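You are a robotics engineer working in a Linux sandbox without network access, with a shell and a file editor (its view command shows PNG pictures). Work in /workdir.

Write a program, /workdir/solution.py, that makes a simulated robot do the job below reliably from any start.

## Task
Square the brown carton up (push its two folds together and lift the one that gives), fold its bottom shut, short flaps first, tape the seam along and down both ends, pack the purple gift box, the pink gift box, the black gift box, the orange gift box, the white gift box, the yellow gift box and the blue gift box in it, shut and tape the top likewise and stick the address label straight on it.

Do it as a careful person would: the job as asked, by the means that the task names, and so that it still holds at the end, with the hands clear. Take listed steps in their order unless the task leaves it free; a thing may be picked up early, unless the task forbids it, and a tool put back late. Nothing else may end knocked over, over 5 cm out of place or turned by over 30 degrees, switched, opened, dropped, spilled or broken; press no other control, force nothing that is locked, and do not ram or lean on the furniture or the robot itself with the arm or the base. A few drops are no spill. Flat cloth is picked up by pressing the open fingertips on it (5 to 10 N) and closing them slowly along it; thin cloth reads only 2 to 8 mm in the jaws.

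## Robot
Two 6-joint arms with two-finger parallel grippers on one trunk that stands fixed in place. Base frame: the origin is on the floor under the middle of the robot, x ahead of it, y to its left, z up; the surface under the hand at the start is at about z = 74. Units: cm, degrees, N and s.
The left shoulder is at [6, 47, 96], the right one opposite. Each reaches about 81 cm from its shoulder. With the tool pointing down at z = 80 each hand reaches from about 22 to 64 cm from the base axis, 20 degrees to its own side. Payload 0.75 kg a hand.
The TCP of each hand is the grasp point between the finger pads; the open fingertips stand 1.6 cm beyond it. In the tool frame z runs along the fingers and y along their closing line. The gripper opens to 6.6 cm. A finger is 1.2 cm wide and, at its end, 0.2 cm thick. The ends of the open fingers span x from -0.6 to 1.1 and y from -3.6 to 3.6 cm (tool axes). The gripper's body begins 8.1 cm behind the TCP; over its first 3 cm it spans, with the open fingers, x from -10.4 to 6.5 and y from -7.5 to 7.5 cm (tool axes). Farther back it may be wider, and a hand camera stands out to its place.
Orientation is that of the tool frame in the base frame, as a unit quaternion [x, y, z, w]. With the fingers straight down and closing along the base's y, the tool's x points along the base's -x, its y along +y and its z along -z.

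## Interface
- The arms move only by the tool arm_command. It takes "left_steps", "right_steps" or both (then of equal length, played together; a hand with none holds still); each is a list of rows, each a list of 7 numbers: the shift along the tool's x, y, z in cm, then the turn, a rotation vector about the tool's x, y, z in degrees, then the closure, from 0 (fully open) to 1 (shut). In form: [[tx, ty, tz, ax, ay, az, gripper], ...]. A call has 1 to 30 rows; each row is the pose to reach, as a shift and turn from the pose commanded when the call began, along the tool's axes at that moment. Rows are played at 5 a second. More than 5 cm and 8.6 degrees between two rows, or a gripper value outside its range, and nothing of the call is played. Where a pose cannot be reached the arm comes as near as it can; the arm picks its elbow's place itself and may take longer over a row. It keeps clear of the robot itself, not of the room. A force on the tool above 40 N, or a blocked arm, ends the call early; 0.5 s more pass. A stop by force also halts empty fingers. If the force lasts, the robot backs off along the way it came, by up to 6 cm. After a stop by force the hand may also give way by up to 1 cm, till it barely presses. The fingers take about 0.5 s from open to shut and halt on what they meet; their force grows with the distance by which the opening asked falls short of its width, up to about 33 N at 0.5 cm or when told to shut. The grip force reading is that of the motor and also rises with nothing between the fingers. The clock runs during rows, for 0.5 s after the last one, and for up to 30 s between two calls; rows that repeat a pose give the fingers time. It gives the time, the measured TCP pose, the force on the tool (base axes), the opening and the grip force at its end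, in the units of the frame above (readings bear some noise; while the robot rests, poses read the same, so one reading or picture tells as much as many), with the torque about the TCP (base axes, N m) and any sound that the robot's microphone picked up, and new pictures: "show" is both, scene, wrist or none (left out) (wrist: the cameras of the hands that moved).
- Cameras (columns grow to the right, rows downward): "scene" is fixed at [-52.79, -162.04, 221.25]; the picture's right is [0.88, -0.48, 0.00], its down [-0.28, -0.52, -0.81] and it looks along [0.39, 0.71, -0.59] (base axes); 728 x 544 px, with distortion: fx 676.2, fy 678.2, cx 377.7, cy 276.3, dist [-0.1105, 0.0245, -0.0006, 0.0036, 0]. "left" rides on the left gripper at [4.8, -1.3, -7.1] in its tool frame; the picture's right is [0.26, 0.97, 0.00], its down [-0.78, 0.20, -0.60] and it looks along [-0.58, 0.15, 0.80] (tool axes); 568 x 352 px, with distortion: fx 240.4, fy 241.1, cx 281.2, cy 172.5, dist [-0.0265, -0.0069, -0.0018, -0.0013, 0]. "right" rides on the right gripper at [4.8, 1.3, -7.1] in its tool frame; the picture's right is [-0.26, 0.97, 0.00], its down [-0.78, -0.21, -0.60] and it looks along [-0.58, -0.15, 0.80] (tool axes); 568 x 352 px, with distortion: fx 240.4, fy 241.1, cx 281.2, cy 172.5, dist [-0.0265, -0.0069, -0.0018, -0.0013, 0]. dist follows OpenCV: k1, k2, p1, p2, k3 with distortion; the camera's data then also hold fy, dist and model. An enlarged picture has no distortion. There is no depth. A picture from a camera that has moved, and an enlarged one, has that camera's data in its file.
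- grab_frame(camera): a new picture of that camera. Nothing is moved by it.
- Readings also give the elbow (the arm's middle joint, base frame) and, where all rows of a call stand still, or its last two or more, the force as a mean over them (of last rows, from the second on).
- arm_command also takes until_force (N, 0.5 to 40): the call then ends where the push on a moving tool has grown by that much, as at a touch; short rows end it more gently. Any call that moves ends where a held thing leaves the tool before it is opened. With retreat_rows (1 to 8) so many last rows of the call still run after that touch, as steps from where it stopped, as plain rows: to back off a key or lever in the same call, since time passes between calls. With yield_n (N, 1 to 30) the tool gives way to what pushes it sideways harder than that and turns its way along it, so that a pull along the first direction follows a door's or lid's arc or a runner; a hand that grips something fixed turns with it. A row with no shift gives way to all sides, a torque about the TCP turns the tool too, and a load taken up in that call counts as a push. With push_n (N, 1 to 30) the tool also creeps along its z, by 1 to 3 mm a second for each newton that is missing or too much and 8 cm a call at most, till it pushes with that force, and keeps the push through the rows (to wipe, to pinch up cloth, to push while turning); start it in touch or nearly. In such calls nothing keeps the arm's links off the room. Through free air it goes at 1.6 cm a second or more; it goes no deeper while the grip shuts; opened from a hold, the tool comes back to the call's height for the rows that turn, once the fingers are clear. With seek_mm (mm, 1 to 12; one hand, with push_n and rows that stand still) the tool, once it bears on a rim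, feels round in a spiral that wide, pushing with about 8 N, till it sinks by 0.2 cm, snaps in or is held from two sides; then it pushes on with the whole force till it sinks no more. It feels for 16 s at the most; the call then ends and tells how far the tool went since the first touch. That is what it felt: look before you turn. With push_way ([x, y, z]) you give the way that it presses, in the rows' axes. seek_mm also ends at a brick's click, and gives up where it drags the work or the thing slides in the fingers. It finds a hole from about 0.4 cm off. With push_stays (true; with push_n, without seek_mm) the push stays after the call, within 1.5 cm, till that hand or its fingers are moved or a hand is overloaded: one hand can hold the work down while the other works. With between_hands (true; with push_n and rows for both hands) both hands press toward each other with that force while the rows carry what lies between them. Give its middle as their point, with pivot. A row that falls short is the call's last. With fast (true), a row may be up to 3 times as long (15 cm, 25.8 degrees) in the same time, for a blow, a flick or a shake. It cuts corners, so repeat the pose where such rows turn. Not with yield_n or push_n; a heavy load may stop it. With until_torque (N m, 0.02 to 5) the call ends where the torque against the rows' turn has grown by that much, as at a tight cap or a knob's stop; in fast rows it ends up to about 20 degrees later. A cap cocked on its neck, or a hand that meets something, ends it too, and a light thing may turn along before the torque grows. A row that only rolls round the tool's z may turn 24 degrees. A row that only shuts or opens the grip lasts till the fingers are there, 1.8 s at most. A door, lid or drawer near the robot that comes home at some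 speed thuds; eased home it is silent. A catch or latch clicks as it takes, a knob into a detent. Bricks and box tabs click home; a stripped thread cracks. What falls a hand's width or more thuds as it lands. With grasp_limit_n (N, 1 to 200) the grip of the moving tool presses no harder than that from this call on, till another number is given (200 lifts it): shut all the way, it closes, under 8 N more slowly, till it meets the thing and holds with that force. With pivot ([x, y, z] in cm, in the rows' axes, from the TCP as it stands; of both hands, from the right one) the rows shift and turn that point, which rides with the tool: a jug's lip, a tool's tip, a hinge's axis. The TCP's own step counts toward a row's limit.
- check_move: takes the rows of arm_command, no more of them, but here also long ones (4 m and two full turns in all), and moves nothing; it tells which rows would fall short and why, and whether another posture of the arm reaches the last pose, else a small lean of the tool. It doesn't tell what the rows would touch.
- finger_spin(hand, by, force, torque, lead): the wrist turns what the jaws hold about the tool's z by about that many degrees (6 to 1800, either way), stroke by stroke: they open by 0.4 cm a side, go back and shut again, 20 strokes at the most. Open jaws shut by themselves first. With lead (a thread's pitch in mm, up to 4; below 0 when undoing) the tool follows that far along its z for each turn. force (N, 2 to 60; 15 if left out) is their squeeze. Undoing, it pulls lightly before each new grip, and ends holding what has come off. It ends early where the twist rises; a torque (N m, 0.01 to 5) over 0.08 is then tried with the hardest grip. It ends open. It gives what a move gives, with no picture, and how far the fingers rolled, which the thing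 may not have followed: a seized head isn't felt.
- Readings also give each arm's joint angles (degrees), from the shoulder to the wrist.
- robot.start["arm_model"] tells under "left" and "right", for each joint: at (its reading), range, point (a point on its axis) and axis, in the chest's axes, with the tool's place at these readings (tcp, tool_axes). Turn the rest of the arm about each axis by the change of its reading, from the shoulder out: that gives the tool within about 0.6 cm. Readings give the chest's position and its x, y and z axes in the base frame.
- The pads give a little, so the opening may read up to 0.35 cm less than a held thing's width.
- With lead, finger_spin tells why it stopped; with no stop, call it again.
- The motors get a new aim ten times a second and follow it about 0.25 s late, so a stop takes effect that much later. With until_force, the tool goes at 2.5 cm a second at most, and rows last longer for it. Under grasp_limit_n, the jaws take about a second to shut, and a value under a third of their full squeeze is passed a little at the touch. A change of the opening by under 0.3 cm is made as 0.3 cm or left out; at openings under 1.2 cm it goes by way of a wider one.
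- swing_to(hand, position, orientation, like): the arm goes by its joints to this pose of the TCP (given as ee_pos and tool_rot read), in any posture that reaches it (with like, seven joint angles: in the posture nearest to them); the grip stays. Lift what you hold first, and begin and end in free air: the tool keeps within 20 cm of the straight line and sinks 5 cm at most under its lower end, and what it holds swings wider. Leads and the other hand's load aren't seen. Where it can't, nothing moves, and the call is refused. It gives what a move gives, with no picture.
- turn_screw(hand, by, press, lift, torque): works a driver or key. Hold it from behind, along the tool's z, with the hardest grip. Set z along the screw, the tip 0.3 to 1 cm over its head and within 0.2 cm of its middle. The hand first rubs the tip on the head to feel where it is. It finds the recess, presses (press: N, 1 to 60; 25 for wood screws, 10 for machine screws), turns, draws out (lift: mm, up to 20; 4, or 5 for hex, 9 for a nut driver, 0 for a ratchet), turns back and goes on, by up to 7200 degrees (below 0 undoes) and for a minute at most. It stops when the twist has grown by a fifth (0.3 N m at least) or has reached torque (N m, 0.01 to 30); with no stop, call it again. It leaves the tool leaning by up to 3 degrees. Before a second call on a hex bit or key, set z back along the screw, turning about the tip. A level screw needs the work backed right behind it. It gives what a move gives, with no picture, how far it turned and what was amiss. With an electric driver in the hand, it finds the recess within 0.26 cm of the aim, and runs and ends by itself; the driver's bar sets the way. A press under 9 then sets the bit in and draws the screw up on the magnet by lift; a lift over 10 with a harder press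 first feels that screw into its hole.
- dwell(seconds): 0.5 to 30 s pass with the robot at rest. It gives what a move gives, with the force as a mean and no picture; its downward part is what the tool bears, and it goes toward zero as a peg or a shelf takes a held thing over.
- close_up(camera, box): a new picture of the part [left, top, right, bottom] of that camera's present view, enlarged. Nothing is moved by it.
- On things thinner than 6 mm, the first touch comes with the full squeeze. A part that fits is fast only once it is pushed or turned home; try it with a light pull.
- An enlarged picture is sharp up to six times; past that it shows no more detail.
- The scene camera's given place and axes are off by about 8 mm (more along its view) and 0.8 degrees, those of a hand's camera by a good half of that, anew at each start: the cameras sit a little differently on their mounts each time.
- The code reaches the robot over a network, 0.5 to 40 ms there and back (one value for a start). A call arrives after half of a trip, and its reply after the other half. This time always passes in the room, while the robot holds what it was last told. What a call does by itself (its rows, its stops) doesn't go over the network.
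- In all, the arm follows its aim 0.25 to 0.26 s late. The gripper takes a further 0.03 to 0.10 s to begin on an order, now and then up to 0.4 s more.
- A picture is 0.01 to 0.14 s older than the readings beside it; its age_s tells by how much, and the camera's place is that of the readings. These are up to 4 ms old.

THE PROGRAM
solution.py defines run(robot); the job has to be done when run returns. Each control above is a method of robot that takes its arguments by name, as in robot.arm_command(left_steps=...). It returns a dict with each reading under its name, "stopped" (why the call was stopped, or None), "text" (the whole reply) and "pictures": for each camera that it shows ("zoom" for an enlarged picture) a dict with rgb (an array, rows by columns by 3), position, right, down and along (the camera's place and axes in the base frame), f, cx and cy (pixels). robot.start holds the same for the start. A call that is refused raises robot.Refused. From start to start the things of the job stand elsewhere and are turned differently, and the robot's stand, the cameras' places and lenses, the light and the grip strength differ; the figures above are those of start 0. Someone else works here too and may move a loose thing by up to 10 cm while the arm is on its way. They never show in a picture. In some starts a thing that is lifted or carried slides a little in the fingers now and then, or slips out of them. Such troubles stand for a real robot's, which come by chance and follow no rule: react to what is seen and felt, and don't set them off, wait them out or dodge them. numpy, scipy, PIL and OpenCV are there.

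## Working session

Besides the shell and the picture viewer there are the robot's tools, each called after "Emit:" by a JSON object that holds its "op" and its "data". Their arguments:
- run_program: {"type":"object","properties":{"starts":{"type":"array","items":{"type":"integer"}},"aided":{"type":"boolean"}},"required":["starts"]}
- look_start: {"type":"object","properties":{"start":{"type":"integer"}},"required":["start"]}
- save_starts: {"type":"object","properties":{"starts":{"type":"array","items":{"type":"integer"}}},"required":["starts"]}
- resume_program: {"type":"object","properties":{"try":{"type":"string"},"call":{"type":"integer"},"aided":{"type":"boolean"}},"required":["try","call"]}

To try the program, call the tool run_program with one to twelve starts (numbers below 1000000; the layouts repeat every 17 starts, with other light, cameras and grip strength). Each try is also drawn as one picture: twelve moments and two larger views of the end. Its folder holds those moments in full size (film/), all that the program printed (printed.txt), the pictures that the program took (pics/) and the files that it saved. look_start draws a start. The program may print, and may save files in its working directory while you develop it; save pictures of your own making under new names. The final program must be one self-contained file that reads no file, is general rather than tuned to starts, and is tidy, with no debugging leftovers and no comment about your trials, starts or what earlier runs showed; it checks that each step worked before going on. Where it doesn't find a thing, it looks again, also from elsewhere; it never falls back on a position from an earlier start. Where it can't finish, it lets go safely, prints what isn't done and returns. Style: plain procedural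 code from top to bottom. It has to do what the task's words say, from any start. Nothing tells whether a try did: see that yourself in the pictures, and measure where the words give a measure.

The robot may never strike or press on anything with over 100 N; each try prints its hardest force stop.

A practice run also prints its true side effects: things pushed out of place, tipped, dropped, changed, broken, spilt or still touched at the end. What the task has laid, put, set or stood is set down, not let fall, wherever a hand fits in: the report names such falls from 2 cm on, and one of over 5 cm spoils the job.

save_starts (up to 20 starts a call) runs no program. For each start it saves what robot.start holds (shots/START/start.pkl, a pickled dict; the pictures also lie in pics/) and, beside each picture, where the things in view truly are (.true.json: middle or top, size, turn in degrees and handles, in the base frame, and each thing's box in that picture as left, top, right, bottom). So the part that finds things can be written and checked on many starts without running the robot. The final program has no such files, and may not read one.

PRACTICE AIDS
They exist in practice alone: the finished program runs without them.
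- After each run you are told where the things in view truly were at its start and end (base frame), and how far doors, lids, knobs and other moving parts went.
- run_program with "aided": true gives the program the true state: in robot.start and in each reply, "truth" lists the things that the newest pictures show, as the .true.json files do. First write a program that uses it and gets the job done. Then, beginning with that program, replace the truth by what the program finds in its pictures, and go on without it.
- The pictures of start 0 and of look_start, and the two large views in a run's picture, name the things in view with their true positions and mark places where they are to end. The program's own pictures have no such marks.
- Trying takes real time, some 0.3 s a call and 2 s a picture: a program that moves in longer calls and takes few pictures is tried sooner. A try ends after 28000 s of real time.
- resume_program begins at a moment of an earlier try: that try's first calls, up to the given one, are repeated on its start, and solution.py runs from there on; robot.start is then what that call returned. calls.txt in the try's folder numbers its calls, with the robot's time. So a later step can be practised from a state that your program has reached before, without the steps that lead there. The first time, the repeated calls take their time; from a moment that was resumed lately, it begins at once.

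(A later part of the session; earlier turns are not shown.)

```bash
cd /workdir; cat parts.txt; cat mk.sh; wc -l src/*.py; cat src/base.py src/motion.py
```

```text
src/base.py src/motion.py src/room.py src/vision.py src/shapes.py src/survey.py src/gifts.py src/carton.py src/setup.py src/flaps.py src/tape.py
#!/bin/bash
# usage: mk.sh files...   (dev build: final sources + dev helpers + the given files)
cd /workdir; cat $(cat parts.txt) src/dev.py "$@" > /workdir/solution.py && python3 -m py_compile /workdir/solution.py && wc -l /workdir/solution.py
   124 src/base.py
    97 src/carton.py
   124 src/dev.py
    82 src/flaps.py
   130 src/gifts.py
   189 src/motion.py
   126 src/motion0.py
   216 src/motion1.py
   194 src/room.py
   227 src/setup.py
    40 src/shapes.py
   298 src/survey.py
   167 src/tape.py
   248 src/vision.py
  2262 total
import numpy as np
import cv2
from scipy.optimize import linear_sum_assignment
from scipy.spatial.transform import Rotation

HANDS = ("left", "right")
X, Y, UP = np.eye(3)
TABLE = 74.0
UPPER_ARM, FOREARM, HAND_LENGTH, ELBOW_OFFSET = 30.6, 30.0, 20.0, 11.27
JOINT_LOW = np.array([-175.0, -104.0, 2.0, -175.0, -105.0, -175.0])
JOINT_HIGH = np.array([175.0, 70.0, 178.0, 175.0, 126.0, 175.0])
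SIDE = {"left": 1.0, "right": -1.0}
SHOULDER_PLAN = np.array([6.0, 47.0, 96.0])
SHOULDER = {hand: SHOULDER_PLAN * (1, SIDE[hand], 1) for hand in HANDS}


def vec(*values):
    return np.array(values, float)


def unit(v):
    v = np.asarray(v, float)
    return v / np.linalg.norm(v)


def turn(axis, degrees):
    return Rotation.from_rotvec(unit(axis) * np.radians(degrees)).as_matrix()


def pose(position, axes=None):
    T = np.eye(4)
    T[:3, 3] = position
    if axes is not None:
        T[:3, :3] = axes
    return T


def inv(T):
    return pose(-T[:3, :3].T @ T[:3, 3], T[:3, :3].T)


def apply(T, points):
    return np.asarray(points, float) @ T[:3, :3].T + T[:3, 3]


def rotvec(R):
    return np.degrees(Rotation.from_matrix(R).as_rotvec())


def from_rotvec(v):
    return Rotation.from_rotvec(np.radians(v)).as_matrix()


def tool_axes(along, closing):
    """Tool frame with the fingers along `along`, closing as near to `closing` as can be."""
    z = unit(along)
    y = unit(np.asarray(closing, float) - z * np.dot(closing, z))
    return np.column_stack([np.cross(y, z), y, z])


def heading(degrees):
    return vec(np.cos(np.radians(degrees)), np.sin(np.radians(degrees)), 0.0)


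def bearing_of(direction):
    return np.degrees(np.arctan2(direction[1], direction[0]))


def wrap(degrees, period=360.0):
    return (degrees + period / 2) % period - period / 2


def blend(A, B, t):
    return pose(A[:3, 3] + t * (B[:3, 3] - A[:3, 3]),
                A[:3, :3] @ from_rotvec(t * rotvec(A[:3, :3].T @ B[:3, :3])))


def rot_x(d):
    c, s = np.cos(np.radians(d)), np.sin(np.radians(d))
    return np.array([[1, 0, 0], [0, c, -s], [0, s, c]])


def rot_y(d):
    c, s = np.cos(np.radians(d)), np.sin(np.radians(d))
    return np.array([[c, 0, s], [0, 1, 0], [-s, 0, c]])


def rot_z(d):
    c, s = np.cos(np.radians(d)), np.sin(np.radians(d))
    return np.array([[c, -s, 0], [s, c, 0], [0, 0, 1]])


def arm_frames(hand, q):
    """Elbow, wrist and tool pose for the six joint angles."""
    s = SIDE[hand]
    waist = rot_z(-s * q[0])
    elbow = SHOULDER[hand] + waist @ rot_y(q[1] + ELBOW_OFFSET) @ UP * UPPER_ARM
    fore = waist @ rot_y(q[1] + q[2])
    wrist = elbow + fore @ UP * FOREARM
    axes = fore @ rot_z(-s * q[3]) @ rot_y(q[4]) @ rot_z(-s * q[5])
    return elbow, wrist, pose(wrist + axes[:, 2] * HAND_LENGTH, axes)


def arm_postures(hand, T):
    """Both wrist postures (elbow up) that give this tool pose, each with its margin to the joint limits."""
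    s = SIDE[hand]
    w = T[:3, 3] - T[:3, 2] * HAND_LENGTH - SHOULDER[hand]
    reach = np.linalg.norm(w)
    cosine = (reach ** 2 - UPPER_ARM ** 2 - FOREARM ** 2) / (2 * UPPER_ARM * FOREARM)
    if abs(cosine) > 1:
        return []
    bend = np.arccos(cosine)
    upper = np.degrees(np.arctan2(np.hypot(w[0], w[1]), w[2])
                       - np.arctan2(FOREARM * np.sin(bend), UPPER_ARM + FOREARM * cosine))
    q = [-s * np.degrees(np.arctan2(w[1], w[0])), upper - ELBOW_OFFSET, np.degrees(bend) + ELBOW_OFFSET]
    M = (rot_z(-s * q[0]) @ rot_y(q[1] + q[2])).T @ T[:3, :3]
    pitch = np.degrees(np.arccos(np.clip(M[2, 2], -1, 1)))
    first, last = np.degrees(np.arctan2(M[1, 2], M[0, 2])), np.degrees(np.arctan2(M[2, 1], -M[2, 0]))
    out = []
    for a, b, c in ((first, pitch, last), (wrap(first + 180), -pitch, wrap(last + 180))):
        full = np.array(q + [-s * a, b, -s * c])
        margin = min((full - JOINT_LOW).min(), (JOINT_HIGH - full).min(), np.degrees(bend) - 10)
        out.append((full, margin))
    return out


# ---------------------------------------------------------------- arms

FRICTION = vec(0.12, 0.35, 0.37, 0.12, 0.16, 0.23)
SAG_GAIN = vec(0.0, 0.155, 0.08, 0.8, 0.4, 1.0)
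SAG_BIAS = vec(0.0, 0.15, 0.0, 0.0, 0.0, 0.0)
GIVE = vec(1.0, 0.3, 0.45, 3.0, 1.5, 3.0)
TIP = vec(0.25, 0.0, 1.6)
STATE = {}


class Trouble(Exception):
    """A step cannot be done or did not work."""


def joint_lines(hand, q):
    """The six joint axes, a point on each, and the tool pose."""
    elbow, wrist, T = arm_frames(hand, q)
    s = SIDE[hand]
    waist = rot_z(-s * q[0])
    fore = waist @ rot_y(q[1] + q[2])
    axes = np.array([-s * UP, waist[:, 1], waist[:, 1], -s * fore[:, 2],
                     (fore @ rot_z(-s * q[3]))[:, 1], -s * T[:3, 2]])
    return axes, np.array([SHOULDER[hand], SHOULDER[hand], elbow, wrist, wrist, wrist]), T


def torques(axes, points, place, force):
    return (np.cross((place - points) / 100, force) * axes).sum(1)


def lead(hand, q, slack, press):
    """By how much the joints' aim must lead them, against weight, friction and what the tool presses on."""
    axes, points, T = joint_lines(hand, q)
    weight = np.zeros(6)
    for kg, centre, joints in ((0.8, 0.3 * points[1] + 0.7 * points[2], 2), (0.75, 0.4 * points[2] + 0.6 * points[3], 3),
                               (0.9, apply(T, (-1, 0, -13)), 6)):
        weight[:joints] += torques(axes, points, centre, -9.81 * kg * UP)[:joints]
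    sag = SAG_BIAS + SAG_GAIN * weight
    friction = FRICTION + vec(0, 0.53 * abs(sag[1]), 0, 0, 0, 0)
    loads = [load for load in (STATE[hand]["load"], press) if load is not None]
    return friction * slack - sag + GIVE * sum(torques(axes, points, apply(T, p), f) for p, f in loads)


def motor_angles(hand):
    return np.delete(STATE["reply"][hand + "_joint angles"], 2)


def joints(hand):
    return motor_angles(hand) + STATE[hand]["offsets"]


def at(hand):
    return arm_frames(hand, joints(hand))[2]


def motor_pose(hand, q):
    """The pose that the robot has to be given for these joint angles."""
    return shifted(arm_frames(hand, q - STATE[hand]["offsets"])[2], SHOULDER_PLAN * (1, SIDE[hand], 1) - SHOULDER[hand])


def opening(hand):
    return STATE["reply"][hand + "_grip_width"]


def goal(hand):
    return STATE[hand]["goal"]


def shifted(T, shift):
    return pose(T[:3, 3] + shift, T[:3, :3])


def lag(hand, point=TIP):
    return apply(at(hand), point) - apply(goal(hand), point)


def put(point, place, axes):
    """The tool pose with these axes that brings this point of the tool to that place."""
    return pose(np.asarray(place, float) - axes @ np.asarray(point, float), axes)


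def lean(direction, degrees):
    return -UP * np.cos(np.radians(degrees)) + unit(direction) * np.sin(np.radians(degrees))


def posture(hand, T, near):
    """The joint angles for this pose that lie nearest to `near`, and their margin to the limits."""
    postures = arm_postures(hand, T)
    if not postures:
        return near, -99.0
    return min(postures, key=lambda p: np.abs(p[0] - near).sum())


def call(name, **arguments):
    reply = getattr(STATE["robot"], name)(**arguments)
    if "left_ee_pos" in reply:
        STATE["reply"] = reply
    return reply


def begin(robot):
    STATE.update(robot=robot, reply=robot.start)
    for hand in HANDS:
        STATE[hand] = dict(offsets=np.zeros(6), grip=0.0, load=None, held=np.zeros((0, 4)), slack=np.zeros(6))
        STATE[hand].update(q=joints(hand), goal=at(hand), aim=at(hand))


def swing(hand, q):
    """Goes straight by the joints to these angles; it also puts the known aim in step with the robot's."""
    arm = STATE[hand]
    slack = np.clip((q - joints(hand)) / 0.5, -1, 1)
    aimed = q + lead(hand, q, slack, None)
    aim = motor_pose(hand, aimed)
    reply = call("swing_to", hand=hand, position=aim[:3, 3].tolist(), like=np.insert(aimed - arm["offsets"], 2, 0.0).tolist(),
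                 orientation=Rotation.from_matrix(aim[:3, :3]).as_quat().tolist())
    arm.update(goal=arm_frames(hand, q)[2], q=q, slack=slack, aim=aim)
    return not reply["stopped"]


def steps_needed(starts, ends, cm, degrees):
    steps = [inv(A) @ B for A, B in zip(starts, ends)]
    longest = max(max(np.linalg.norm(s[:3, 3]) / cm, np.linalg.norm(rotvec(s[:3, :3])) / degrees) for s in steps)
    return max(1, int(np.ceil(longest - 1e-6)))


def next_row(hand, last, T, press):
    q, margin = posture(hand, T, last["q"])
    if margin < -3:
        raise Trouble("the %s hand cannot reach %s" % (hand, T[:3, 3].round()))
    slack = np.clip(last["slack"] + (q - last["q"]) / 0.15, -1, 1)
    return dict(goal=T, q=q, slack=slack, aim=motor_pose(hand, q + lead(hand, q, slack, press)))


def plan_rows(ways, cm, degrees, press):
    """Cuts the hands' ways into short rows that are played together."""
    rows = [{hand: STATE[hand] for hand in ways}]
    for k in range(max(len(way) for way in ways.values())):
        starts = {hand: rows[-1][hand]["goal"] for hand in ways}
        ends = {hand: way[min(k, len(way) - 1)] for hand, way in ways.items()}
        count = steps_needed(starts.values(), ends.values(), cm, degrees)
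        for i in range(count):
            last, row = rows[-1], {}
            for hand in ways:
                pressing = press[hand][k] if isinstance(press.get(hand), list) else press.get(hand)
                row[hand] = next_row(hand, last[hand], blend(starts[hand], ends[hand], (i + 1) / count), pressing)
            parts = steps_needed([last[hand]["aim"] for hand in ways], [row[hand]["aim"] for hand in ways], 4.8, 8.3)
            rows += [{hand: dict(row[hand], aim=blend(last[hand]["aim"], row[hand]["aim"], (j + 1) / parts)) for hand in ways}
                     for j in range(parts)]
    return rows[1:]


def move(left=None, right=None, cm=3.0, degrees=6.5, press=None, hold=0, **options):
    """Takes the hands through poses in straight lines. `press` gives, by hand, a point of the tool and its force."""
    ways = {hand: way if isinstance(way, list) else [way] for hand, way in zip(HANDS, (left, right)) if way is not None}
    rows = plan_rows(ways, cm, degrees, press or {})
    rows += rows[-1:] * hold
    for first in range(0, len(rows), 30):
        part, steps = rows[first:first + 30], {}
        for hand in ways:
            relative = [inv(STATE[hand]["aim"]) @ row[hand]["aim"] for row in part]
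            steps[hand + "_steps"] = [[*T[:3, 3].tolist(), *rotvec(T[:3, :3]).tolist(), STATE[hand]["grip"]] for T in relative]
        reply = call("arm_command", **steps, **options)
        for hand in ways:
            STATE[hand].update(part[-1][hand])
        if reply["stopped"]:
            print("stopped:", reply["stopped"])
            for hand in ways:
                swing(hand, joints(hand))
            return False
    return True


def fingers(hand, closure, rows=3, **options):
    STATE[hand]["grip"] = closure
    call("arm_command", **{hand + "_steps": [[0, 0, 0, 0, 0, 0, closure]] * rows}, **options)


def follow(hand, way):
    """For each posture that the way can begin in: the joint angles all along it, and their least margin to the limits."""
    for q, margin in arm_postures(hand, way[0]):
        postures = [q]
        for A, B in zip(way, way[1:]):
            count = steps_needed([A], [B], 3.0, 6.0) if margin > -5 else 0
            for i in range(count):
                q, room = posture(hand, blend(A, B, (i + 1) / count), postures[-1])
                margin = min(margin, room, 40 - np.abs(q - postures[-1]).max())
                postures.append(q)
        yield postures, margin
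```

```bash
cd /workdir; cat src/room.py src/vision.py
```

```text
# ---------------------------------------------------------------- keeping clear

ROOM = {}
BERTH = 3.0


def prism(T, outline, low, high):
    """A convex solid: the corners of its lower and upper face, anticlockwise. Over eight corners a face, it counts as round."""
    outline = np.asarray(outline, float)
    return np.array([apply(T, np.column_stack([outline, np.full(len(outline), z)])) for z in (low, high)])


def block(T, low, high):
    return prism(T, [(low[0], low[1]), (high[0], low[1]), (high[0], high[1]), (low[0], high[1])], low[2], high[2])


def drum(T, centre, radius, low, high, corners=32):
    angles = np.linspace(0, 2 * np.pi, corners, endpoint=False)
    return prism(T, np.column_stack([np.cos(angles), np.sin(angles)]) * radius + centre[:2], low, high)


def furnish():
    """The robot's stand, the table and the walls, as blocks that the arms keep out of."""
    here = np.eye(4)
    ROOM.update(table=[block(here, (10, -120, 60), (100, 90, TABLE))],
                walls=[block(here, (85, -120, 60), (100, 90, 200)), block(here, (-40, 64, 60), (100, 90, 200))],
                neighbour=[block(here, (20, -120, 60), (100, -66, 92)), block(here, (55, -120, 60), (100, -62, 112))],
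                stand=[block(here, (-24, -61, 77), (17.6, 61, 83.8)), block(here, (-24, -7, 70), (-8, 7, 165))])


def hand_balls(hand):
    """Balls that cover the hand, in the tool's frame: a centre and a radius each."""
    half = STATE[hand].get("span", opening(hand)) / 2
    fingers_ = [(0.25 + edge * (0.25 + 0.18 * back), side * (half + 0.1 + 0.17 * back), 1.6 - back, 0.3 + 0.19 * back)
                for side in (1, -1) for edge in (1, -1) for back in (0.25, 1.2, 2.3, 3.6, 5.0, 6.6)]
    rail = [(0, y, -8.8, 2.4) for y in (-6, -3, 0, 3, 6)]
    return np.array(fingers_ + rail + [(4.8, -1.3 * SIDE[hand], -8.2, 2.5), (-8.5, 0, -12, 3.4), (-4.5, 0, -12.3, 3),
                                       (0, 0, -13, 3.8), (0, 0, -19, 4)])


def balls_along(first, last, count, radius):
    return np.column_stack([np.linspace(first, last, count), np.full(count, radius)])


def arm_balls(hand, q):
    """Balls that cover the hand, what it holds and the arm, in the base frame; the last five are the arm's foot."""
    elbow, wrist, T = arm_frames(hand, q)
    balls = np.vstack([hand_balls(hand), STATE[hand]["held"]])
    knee = SHOULDER[hand] + rot_z(-SIDE[hand] * q[0]) @ rot_y(q[1]) @ UP * 30
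    return np.vstack([np.column_stack([apply(T, balls[:, :3]), balls[:, 3]]), balls_along(wrist, elbow, 7, 4.5)[1:],
                      balls_along(knee, SHOULDER[hand], 7, 4.0)[:6], balls_along(SHOULDER[hand], SHOULDER[hand] - 8 * UP, 2, 8.5)])


def other(hand):
    return HANDS[hand == "left"]


def ruler(blocks):
    """A function that tells the gaps between each of these blocks and some balls."""
    blocks = np.array(blocks)
    edges = np.stack([blocks[:, 0, 1], blocks[:, 0, 3], blocks[:, 1, 0]], 1) - blocks[:, :1, 0]
    centres, sizes = blocks.mean((1, 2)), np.linalg.norm(edges, axis=2)
    axes = (edges / sizes[..., None]).transpose(0, 2, 1)

    def gaps(balls):
        beyond = np.abs((balls[:, :3] - centres[:, None]) @ axes) - sizes[:, None] / 2
        return np.linalg.norm(beyond.clip(0), axis=2) + beyond.max(2).clip(max=0) - balls[:, 3]

    return gaps


def blocks_but(ignore):
    return [solid for name, solids in ROOM.items() if name not in ignore for solid in solids]


def gauge(hand, ignore=()):
    """A function that tells, for joint angles, the gap between this arm and each block, and last the other arm or its own foot."""
    outside, beside = ruler(blocks_but(ignore)), arm_balls(hand, joints(hand))[-2:]
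    if other(hand) not in ignore:
        beside = np.vstack([beside, arm_balls(other(hand), joints(other(hand))) + (0, 0, 0, 1)])

    def gaps(q):
        balls = arm_balls(hand, q)[:-5]
        apart = np.linalg.norm(balls[:, None, :3] - beside[:, :3], axis=2) - balls[:, 3:] - beside[:, 3]
        return np.append(outside(balls).min(1), apart.min())

    return gaps


def sweep(a, b):
    """About how far the hand goes between two postures, in cm."""
    return np.abs(b - a) @ vec(0.9, 0.9, 0.7, 0.35, 0.35, 0.2)


def route(hand, first, last):
    """Postures by which the arm gets from one to the other without touching anything."""
    gaps = gauge(hand)
    need = np.minimum(BERTH, np.minimum(gaps(first), gaps(last)) - 0.3)

    def free(a, b):
        return all((gaps(q) >= need).all() for q in np.linspace(a, b, 3 + int(sweep(a, b) / 2.5)))

    if free(first, last):
        return [last]
    chance = np.random.default_rng(0)
    stops = (first + chance.uniform(-0.2, 1.2, (900, 1)).clip(0, 1) * (last - first)
             + chance.normal(size=(900, 6)) * chance.uniform(0.2, 1.3, (900, 1)) * (25, 30, 30, 30, 30, 25))
    stops = [q for q in stops if (q > JOINT_LOW + 12).all() and (q < JOINT_HIGH - 4).all() and abs(q[4]) > 10
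             and 25 < q[2] < 150 and (gaps(q) >= need + 1).all()]
    ahead, behind = [], []
    for stop in sorted(stops, key=lambda q: sweep(first, q) + sweep(q, last)):
        reached, leads = free(first, stop), free(stop, last)
        if reached and leads:
            return [stop, last]
        for a, b in [(stop, b) for b in behind[:8] if reached] + [(a, stop) for a in ahead[:8] if leads]:
            if free(a, b):
                return [a, b, last]
        ahead, behind = ahead + [stop] * reached, behind + [stop] * leads
    raise Trouble("the %s arm has no free way" % hand)


def glide(hand, first, last):
    """Swings between two postures, in parts where the tool would stray far from the straight line."""
    postures = np.linspace(first, last, 13)
    path = np.array([arm_frames(hand, q)[2][:3, 3] for q in postures])
    stray = np.linalg.norm(path - np.linspace(path[0], path[-1], 13), axis=1).max()
    if stray > 14 or path[:, 2].min() < path[[0, -1], 2].min() - 3:
        middle = next((postures[k] for k in (6, 5, 7, 4, 8) if abs(postures[k, 4]) > 10), postures[6])
        glide(hand, first, middle)
        glide(hand, middle, last)
    elif not swing(hand, last):
        raise Trouble("the %s arm met something on its way" % hand)


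def travel(hand, q):
    """Takes the arm through free air to these joint angles."""
    stops = [joints(hand)] + route(hand, joints(hand), q)
    for first, last in zip(stops, stops[1:]):
        glide(hand, first, last)


def rate(hand, ways, ignore=(), reach=12.0, gap=1.5):
    """Of these ways, the first that the arm can follow with room to spare, else the best one: its merit (1 at best,
    below 0 if it cannot be followed), its number, the way itself and the posture that it begins in."""
    gaps, best = gauge(hand, ignore), (-9.0, None, None, None)
    for number, way in enumerate(ways):
        for postures, margin in follow(hand, way):
            if margin / reach > best[0]:
                merit = min(margin / reach, min(gaps(q).min() for q in postures) / gap, 1.0)
                best = max(best, (merit - sweep(joints(hand), postures[0]) / 5000, number, way, postures[0]), key=lambda item: item[0])
        if best[0] > 0.93:
            break
    return best


def choose(hand, ways, ignore=(), reach=12.0, gap=1.5):
    merit, _, way, q = rate(hand, ways, ignore, reach, gap)
    if merit < -0.3:
        raise Trouble("the %s hand cannot get there" % hand)
    return way, q


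def set_out(hand, ways, ignore=(), reach=12.0, gap=1.5):
    """Chooses one of the ways and takes the arm to its first pose."""
    way, q = choose(hand, ways, ignore, reach, gap)
    travel(hand, q)
    return way


def set_out_both(ways, ignore=(), reach=12.0, gap=1.5):
    """Chooses a way for each hand, so that the two can be played together, and takes the arms to their first poses."""
    rated = [sorted((rate(hand, [way], (*ignore, other(hand)), reach, gap) for way in ways[hand]), key=lambda item: -round(item[0], 1))[:8]
             for hand in HANDS]
    bodies = [[np.array([arm_balls(hand, posture(hand, T, item[3])[0]) for T in item[2]]) for item in items if item[0] > -0.3]
              for hand, items in zip(HANDS, rated)]
    best = -0.3, None
    for left, a in zip(rated[0], bodies[0]):
        for right, b in zip(rated[1], bodies[1]):
            apart = np.linalg.norm(a[:, :, None, :3] - b[:, None, :, :3], axis=3) - a[:, :, None, 3] - b[:, None, :, 3]
            merit = min(left[0], right[0], apart.min() / 1.5)
            best = (merit, (left, right)) if merit > best[0] + 0.08 else best
    if best[1] is None:
        raise Trouble("the hands cannot get there together")
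    for hand, item in zip(HANDS, best[1]):
        travel(hand, item[3])
    return [item[2] for item in best[1]]


def facing(hand, place, along, roll=0.0):
    """Tool axes with the fingers this way and the camera toward the shoulder, then rolled."""
    outward = unit((np.asarray(place) - SHOULDER[hand]) * (1, 1, 0))
    return tool_axes(along, np.cross(UP, outward)) @ rot_z(roll)


# ---------------------------------------------------------------- pictures and solids

MOUNT = {}


def view_of(picture, hand=None):
    """A picture with its camera, and how far off the arms are in each part of it."""
    view = dict(rgb=picture["rgb"], tone=np.sqrt(cv2.GaussianBlur(picture["rgb"].astype(np.float32), (0, 0), 0.7)), hand=hand,
                given=pose(picture["position"], np.column_stack([picture["right"], picture["down"], picture["along"]])),
                focal=vec(picture["f"], picture.get("fy", picture["f"])), centre=vec(picture["cx"], picture["cy"]),
                dist=np.asarray(picture.get("dist", np.zeros(5)), float), motors=hand and motor_angles(hand))
    view["eye"] = eye_of(view)
    balls = np.vstack([arm_balls(side, joints(side)) for side in HANDS])
    centres, grid = balls[:, :3] - view["eye"][:3, 3], np.indices(view["rgb"][::4, ::4].shape[:2])[::-1]
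    ranges = np.linalg.norm(centres, axis=1)
    ahead = rays(view, grid.reshape(2, -1).T * 4 + 1.5) @ centres.T
    hit = (ahead > 0) & (ranges ** 2 - ahead ** 2 < balls[:, 3] ** 2) & (ranges > balls[:, 3] + 2.5)
    view["arms"] = np.where(hit, ahead, 999).min(1).reshape(grid.shape[1:])
    return view


def eye_of(view):
    """Where the camera of this view truly was, as far as is known."""
    hand = view["hand"]
    if hand is None:
        return MOUNT["scene"] @ view["given"]
    return arm_frames(hand, view["motors"] + STATE[hand]["offsets"])[2] @ MOUNT[hand]


def mount_cameras():
    MOUNT["scene"] = np.eye(4)
    for hand in HANDS:
        s = SIDE[hand]
        MOUNT[hand] = pose((4.8, -1.3 * s, -7.1), tool_axes((-0.576, 0.153 * s, 0.803), (-0.776, 0.205 * s, -0.596)))


def project(view, points):
    local = apply(inv(view["eye"]), np.atleast_2d(points))
    x, y = np.clip(local[:, :2] / np.maximum(local[:, 2:], 0.1), -1.7, 1.7).T
    k1, k2, p1, p2, k3 = view["dist"]
    r2 = x * x + y * y
    gain = 1 + r2 * (k1 + r2 * (k2 + r2 * k3))
    bent = np.column_stack([x * gain + 2 * p1 * x * y + p2 * (r2 + 2 * x * x), y * gain + p1 * (r2 + 2 * y * y) + 2 * p2 * x * y])
    return bent * view["focal"] + view["centre"]


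def rays(view, pixels):
    matrix = np.array([[view["focal"][0], 0, view["centre"][0]], [0, view["focal"][1], view["centre"][1]], [0, 0, 1]])
    flat = cv2.undistortPoints(np.asarray(pixels, float).reshape(-1, 1, 2), matrix, view["dist"])[:, 0]
    lines = np.column_stack([flat, np.ones(len(flat))]) @ view["eye"][:3, :3].T
    return lines / np.linalg.norm(lines, axis=1)[:, None]


def sight(view, points):
    """The pixels of these points, and which of them lie in the picture and clear of the arms."""
    pixels, offsets = project(view, points), np.atleast_2d(points) - view["eye"][:3, 3]
    size = vec(*view["rgb"].shape[1::-1])
    inside = (pixels > 3).all(1) & (pixels < size - 4).all(1) & (offsets @ view["eye"][:3, 2] > 1)
    pixels = pixels * inside[:, None]
    return pixels, inside & (np.linalg.norm(offsets, axis=1) < view["arms"][pixels[:, 1].astype(int) // 4, pixels[:, 0].astype(int) // 4])


def sample(image, pixels):
    grid = pixels.reshape(-1, pixels.shape[-2], 2).astype(np.float32)
    values = cv2.remap(image, grid[..., 0], grid[..., 1], cv2.INTER_LINEAR, borderMode=cv2.BORDER_REPLICATE)
    return values.reshape(pixels.shape[:-1] + image.shape[2:])


def faces_of(solid):
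    """Outward normals and offsets: the sides, then the lower and the upper face."""
    low, high = solid
    cap = np.cross(low[1] - low[0], low[2] - low[1])
    normals = np.vstack([np.cross(np.roll(low, -1, 0) - low, high - low), -cap, cap])
    normals /= np.linalg.norm(normals, axis=1)[:, None]
    return normals, (normals * np.vstack([low, low[0], high[0]])).sum(1)


def hidden(points, eye, solids, skin=0.06):
    """Which points lie behind these solids."""
    out = np.zeros(len(points), bool)
    for solid in solids:
        normals, offsets = faces_of(solid)
        start, rate = normals @ eye - offsets + skin, (points - eye) @ normals.T
        cross = -start / np.where(np.abs(rate) < 1e-9, 1e-9, rate)
        enter = np.where(rate < 0, cross, 0).max(1)
        out |= np.maximum(enter, 0) < np.where(rate >= 0, cross, 1).min(1).clip(max=1)
    return out


def edge_marks(solids, view, spacing, others=()):
    """Marks along the edges that show: the two corners (counted through all solids) that each lies between, and how far along."""
    eye, marks, first = view["eye"][:3, 3], [], 0
    for solid in solids:
        normals, offsets = faces_of(solid)
        seen, k = normals @ eye > offsets, solid.shape[1]
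        for i in range(k):
            j = (i + 1) % k
            for a, b, shows in ((i, j, seen[i] or seen[k]), (k + i, k + j, seen[i] or seen[k + 1]),
                                (j, k + j, seen[i] != seen[j] if k > 8 else seen[i] or seen[j])):
                if shows:
                    marks.append((first + a, first + b))
        first += 2 * k
    corners, pairs = corners_of(solids), np.array(marks)
    lengths = np.linalg.norm(project(view, corners[pairs[:, 0]]) - project(view, corners[pairs[:, 1]]), axis=1)
    counts = np.clip(np.round(lengths / spacing), lengths > spacing / 4, 40).astype(int)
    pairs, shares = np.repeat(pairs, counts, 0), np.concatenate([(np.arange(n) + 0.5) / max(n, 1) for n in counts])
    points = marked(corners, (pairs, shares))
    keep = ~hidden(points, eye, list(solids) + list(others))
    return pairs[keep], shares[keep]


def corners_of(solids):
    return np.concatenate([solid.reshape(-1, 3) for solid in solids])


def marked(corners, marks, further=0.0):
    pairs, shares = marks
    return corners[pairs[:, 0]] + (shares[:, None] + further) * (corners[pairs[:, 1]] - corners[pairs[:, 0]])


def edge_profiles(view, corners, marks, reach):
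    """For each mark its pixel, the edge's normal there, and the colour contrast at steps along that normal."""
    pixels = project(view, marked(corners, marks))
    along = project(view, marked(corners, marks, 0.01)) - pixels
    along /= np.maximum(np.linalg.norm(along, axis=1), 1e-9)[:, None]
    normals, steps = along[:, ::-1] * (1, -1), np.arange(-reach - 1, reach + 1.01, 0.5)
    lines = pixels[:, None] + normals[:, None] * steps[None, :, None]
    tones = sum(sample(view["tone"], lines + along[:, None] * k) for k in (-1.5, 0, 1.5)) / 3
    return pixels, normals, steps[1:-1], np.linalg.norm(tones[:, 2:] - tones[:, :-2], axis=2)


def match_edges(view, corners, marks, reach):
    """For each mark the nearest strong edge in the picture: a pixel on it, its normal and how much it counts."""
    pixels, normals, steps, contrast = edge_profiles(view, corners, marks, reach)
    peaks = (contrast[:, 1:-1] >= contrast[:, 2:]) & (contrast[:, 1:-1] >= contrast[:, :-2])
    merit = peaks * np.sqrt(contrast[:, 1:-1]) * np.exp(-0.7 * (steps[1:-1] / reach) ** 2)
    best, rows = merit.argmax(1) + 1, np.arange(len(pixels))
    before, peak, after = (contrast[rows, best + k] for k in (-1, 0, 1))
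    shift = steps[best] + np.clip(0.25 * (before - after) / np.minimum(before - 2 * peak + after, -1e-6), -0.5, 0.5)
    return pixels + normals * shift[:, None], normals, np.clip((peak - 0.12) / 0.4, 0, 1) * (merit.max(1) > 0)


def improve(misses, x, start, spread, trust, widths):
    """One robust step of least squares from x, with `start` and `spread` as what is known beforehand.
    Returns the new numbers, their standard errors and the misses that are left."""
    miss = misses(x)
    slopes = np.column_stack([(misses(x + 0.01 * step) - miss) / 0.01 for step in np.diag(spread)])
    change = np.zeros(len(x))
    for width in widths:
        weights = trust / (1 + ((miss + slopes @ change) / width) ** 2) ** 2 / 4
        stiffness = slopes.T @ (slopes * weights[:, None]) + np.eye(len(x))
        change = -np.linalg.solve(stiffness, slopes.T @ (weights * miss) + (x - start) / spread)
    return x + change * spread, np.sqrt(np.diag(np.linalg.inv(stiffness))) * spread, miss + slopes @ change


def fit_edges(views, model, start, spread, reaches=(8, 5, 3, 2), spacing=7, others=(), ties=list):
    """Moves the numbers of a model till its edges lie on those in the views. `model` gives the solids, and may move the
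    views' cameras; `ties` gives further misses. Returns the numbers, their standard errors and the share of the marks that found an edge."""
    x, spread = np.array(start, float), np.asarray(spread, float)
    eyes = [view["eye"] for view in views]
    for reach in reaches:
        solids, found = model(x), []
        corners = corners_of(solids)
        for view, eye in zip(views, eyes):
            placed = dict(view, eye=eye)
            marks = edge_marks(solids, placed, spacing, others)
            seen = sight(placed, marked(corners, marks))[1]
            if seen.any():
                marks = marks[0][seen], marks[1][seen]
                found.append((view, marks, *match_edges(placed, corners, marks, reach)))
        if not found:
            return x, spread, 0.0

        def misses(numbers):
            moved = corners_of(model(numbers))
            return np.concatenate([((project(view, marked(moved, marks)) - pixels) * normals).sum(1)
                                   for view, marks, pixels, normals, _ in found] + [ties()])

        trust = np.concatenate([item[4] for item in found] + [np.ones(len(ties()))])
        widths = np.geomspace(max(reach, 3 * np.median(np.abs(misses(x)))), max(0.7, reach / 5), 7)
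        x, errors, left = improve(misses, x, start, spread, trust, widths)
        model(x)
        eyes = [view["eye"] for view in views]
    return x, errors, np.mean((np.abs(left) < 1.2) & (trust > 0.3))


def edge_maps(tone, slack):
    """How strong an edge there is within `slack` pixels, from 0 to 255, for each of eight directions across it."""
    dx, dy = (cv2.Sobel(cv2.GaussianBlur(tone, (0, 0), 0.6), -1, *order) / 8 for order in ((1, 0), (0, 1)))
    xx, xy, yy = (np.einsum("ijk,ijk->ij", a, b) for a, b in ((dx, dx), (dx, dy), (dy, dy)))
    across = [np.sqrt(np.abs(xx * c * c + 2 * xy * c * s + yy * s * s))
              for c, s, _ in (heading(22.5 * k).tolist() for k in range(8))]
    clear = (np.maximum(across[k] - 1.5 * across[k - 4] - 0.03, 0) for k in range(8))
    kernel = cv2.getStructuringElement(cv2.MORPH_ELLIPSE, (2 * slack + 1,) * 2)
    return np.array([cv2.GaussianBlur(cv2.dilate((255 * c / (c + 0.15)).astype(np.uint8), kernel), (0, 0), 0.5 * slack + 0.3) for c in clear])


def sectors_of(along):
    return np.round(np.arctan2(along[:, 0], -along[:, 1]) / np.pi * 8).astype(int) % 8


def scale_at(view, point):
    """Pixels to a centimetre at this point."""
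    return view["focal"][0] / max(5.0, (point - view["eye"][:3, 3]) @ view["eye"][:3, 2])


def edge_scores(view, maps, solids, moves, spacing, others):
    """For each of these shifts of the solids, the summed strength of the picture's edges at theirs; and the number of marks."""
    corners = corners_of(solids)
    marks = edge_marks(solids, view, spacing, others)
    points = marked(corners, marks)
    sectors = sectors_of(project(view, marked(corners, marks, 0.01)) - project(view, points))
    pixels, seen = sight(view, (points + moves[:, None]).reshape(-1, 3))
    columns, rows = np.round(pixels).astype(int).T
    strengths = maps[np.tile(sectors, len(moves)), rows, columns] / 255
    return ((strengths - 0.2) * seen).reshape(len(moves), -1).sum(1), len(points)


def disc(reach, step):
    line = np.arange(-np.floor(reach / step), np.floor(reach / step) + 1) * step
    return np.array([(x, y, 0) for x in line for y in line if np.hypot(x, y) <= reach])


def search(views, model, guesses, reach, step=0.4, others=()):
    """Tries each guess at the model's numbers, shifted over the table within reach. Gives the best numbers and their score."""
    moves, shapes, sums, counts = disc(reach, step), [model(*guess) for guess in guesses], 0.0, 1.0
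    for view in views:
        pixels = step * scale_at(view, shapes[0][0][1, 0])
        maps = edge_maps(view["tone"], int(round(pixels / 2)))
        scores = [edge_scores(view, maps, solids, moves, max(5.0, 2 * pixels), others) for solids in shapes]
        sums, counts = sums + np.array([score for score, _ in scores]), counts + np.array([[count] for _, count in scores])
    k, m = np.unravel_index(np.argmax(sums / counts), sums.shape)
    return vec(*(guesses[k][:2] + moves[m, :2]), *guesses[k][2:]), (sums / counts)[k, m]


def varied(numbers, index, changes):
    return [numbers + change * np.eye(len(numbers))[index] for change in changes]


def nudge(numbers):
    """The pose of a shift and a rotation vector."""
    return pose(numbers[:3], from_rotvec(numbers[3:6]))


def flat_pose(x, y, yaw, z=TABLE):
    return pose((x, y, z), rot_z(yaw))
```

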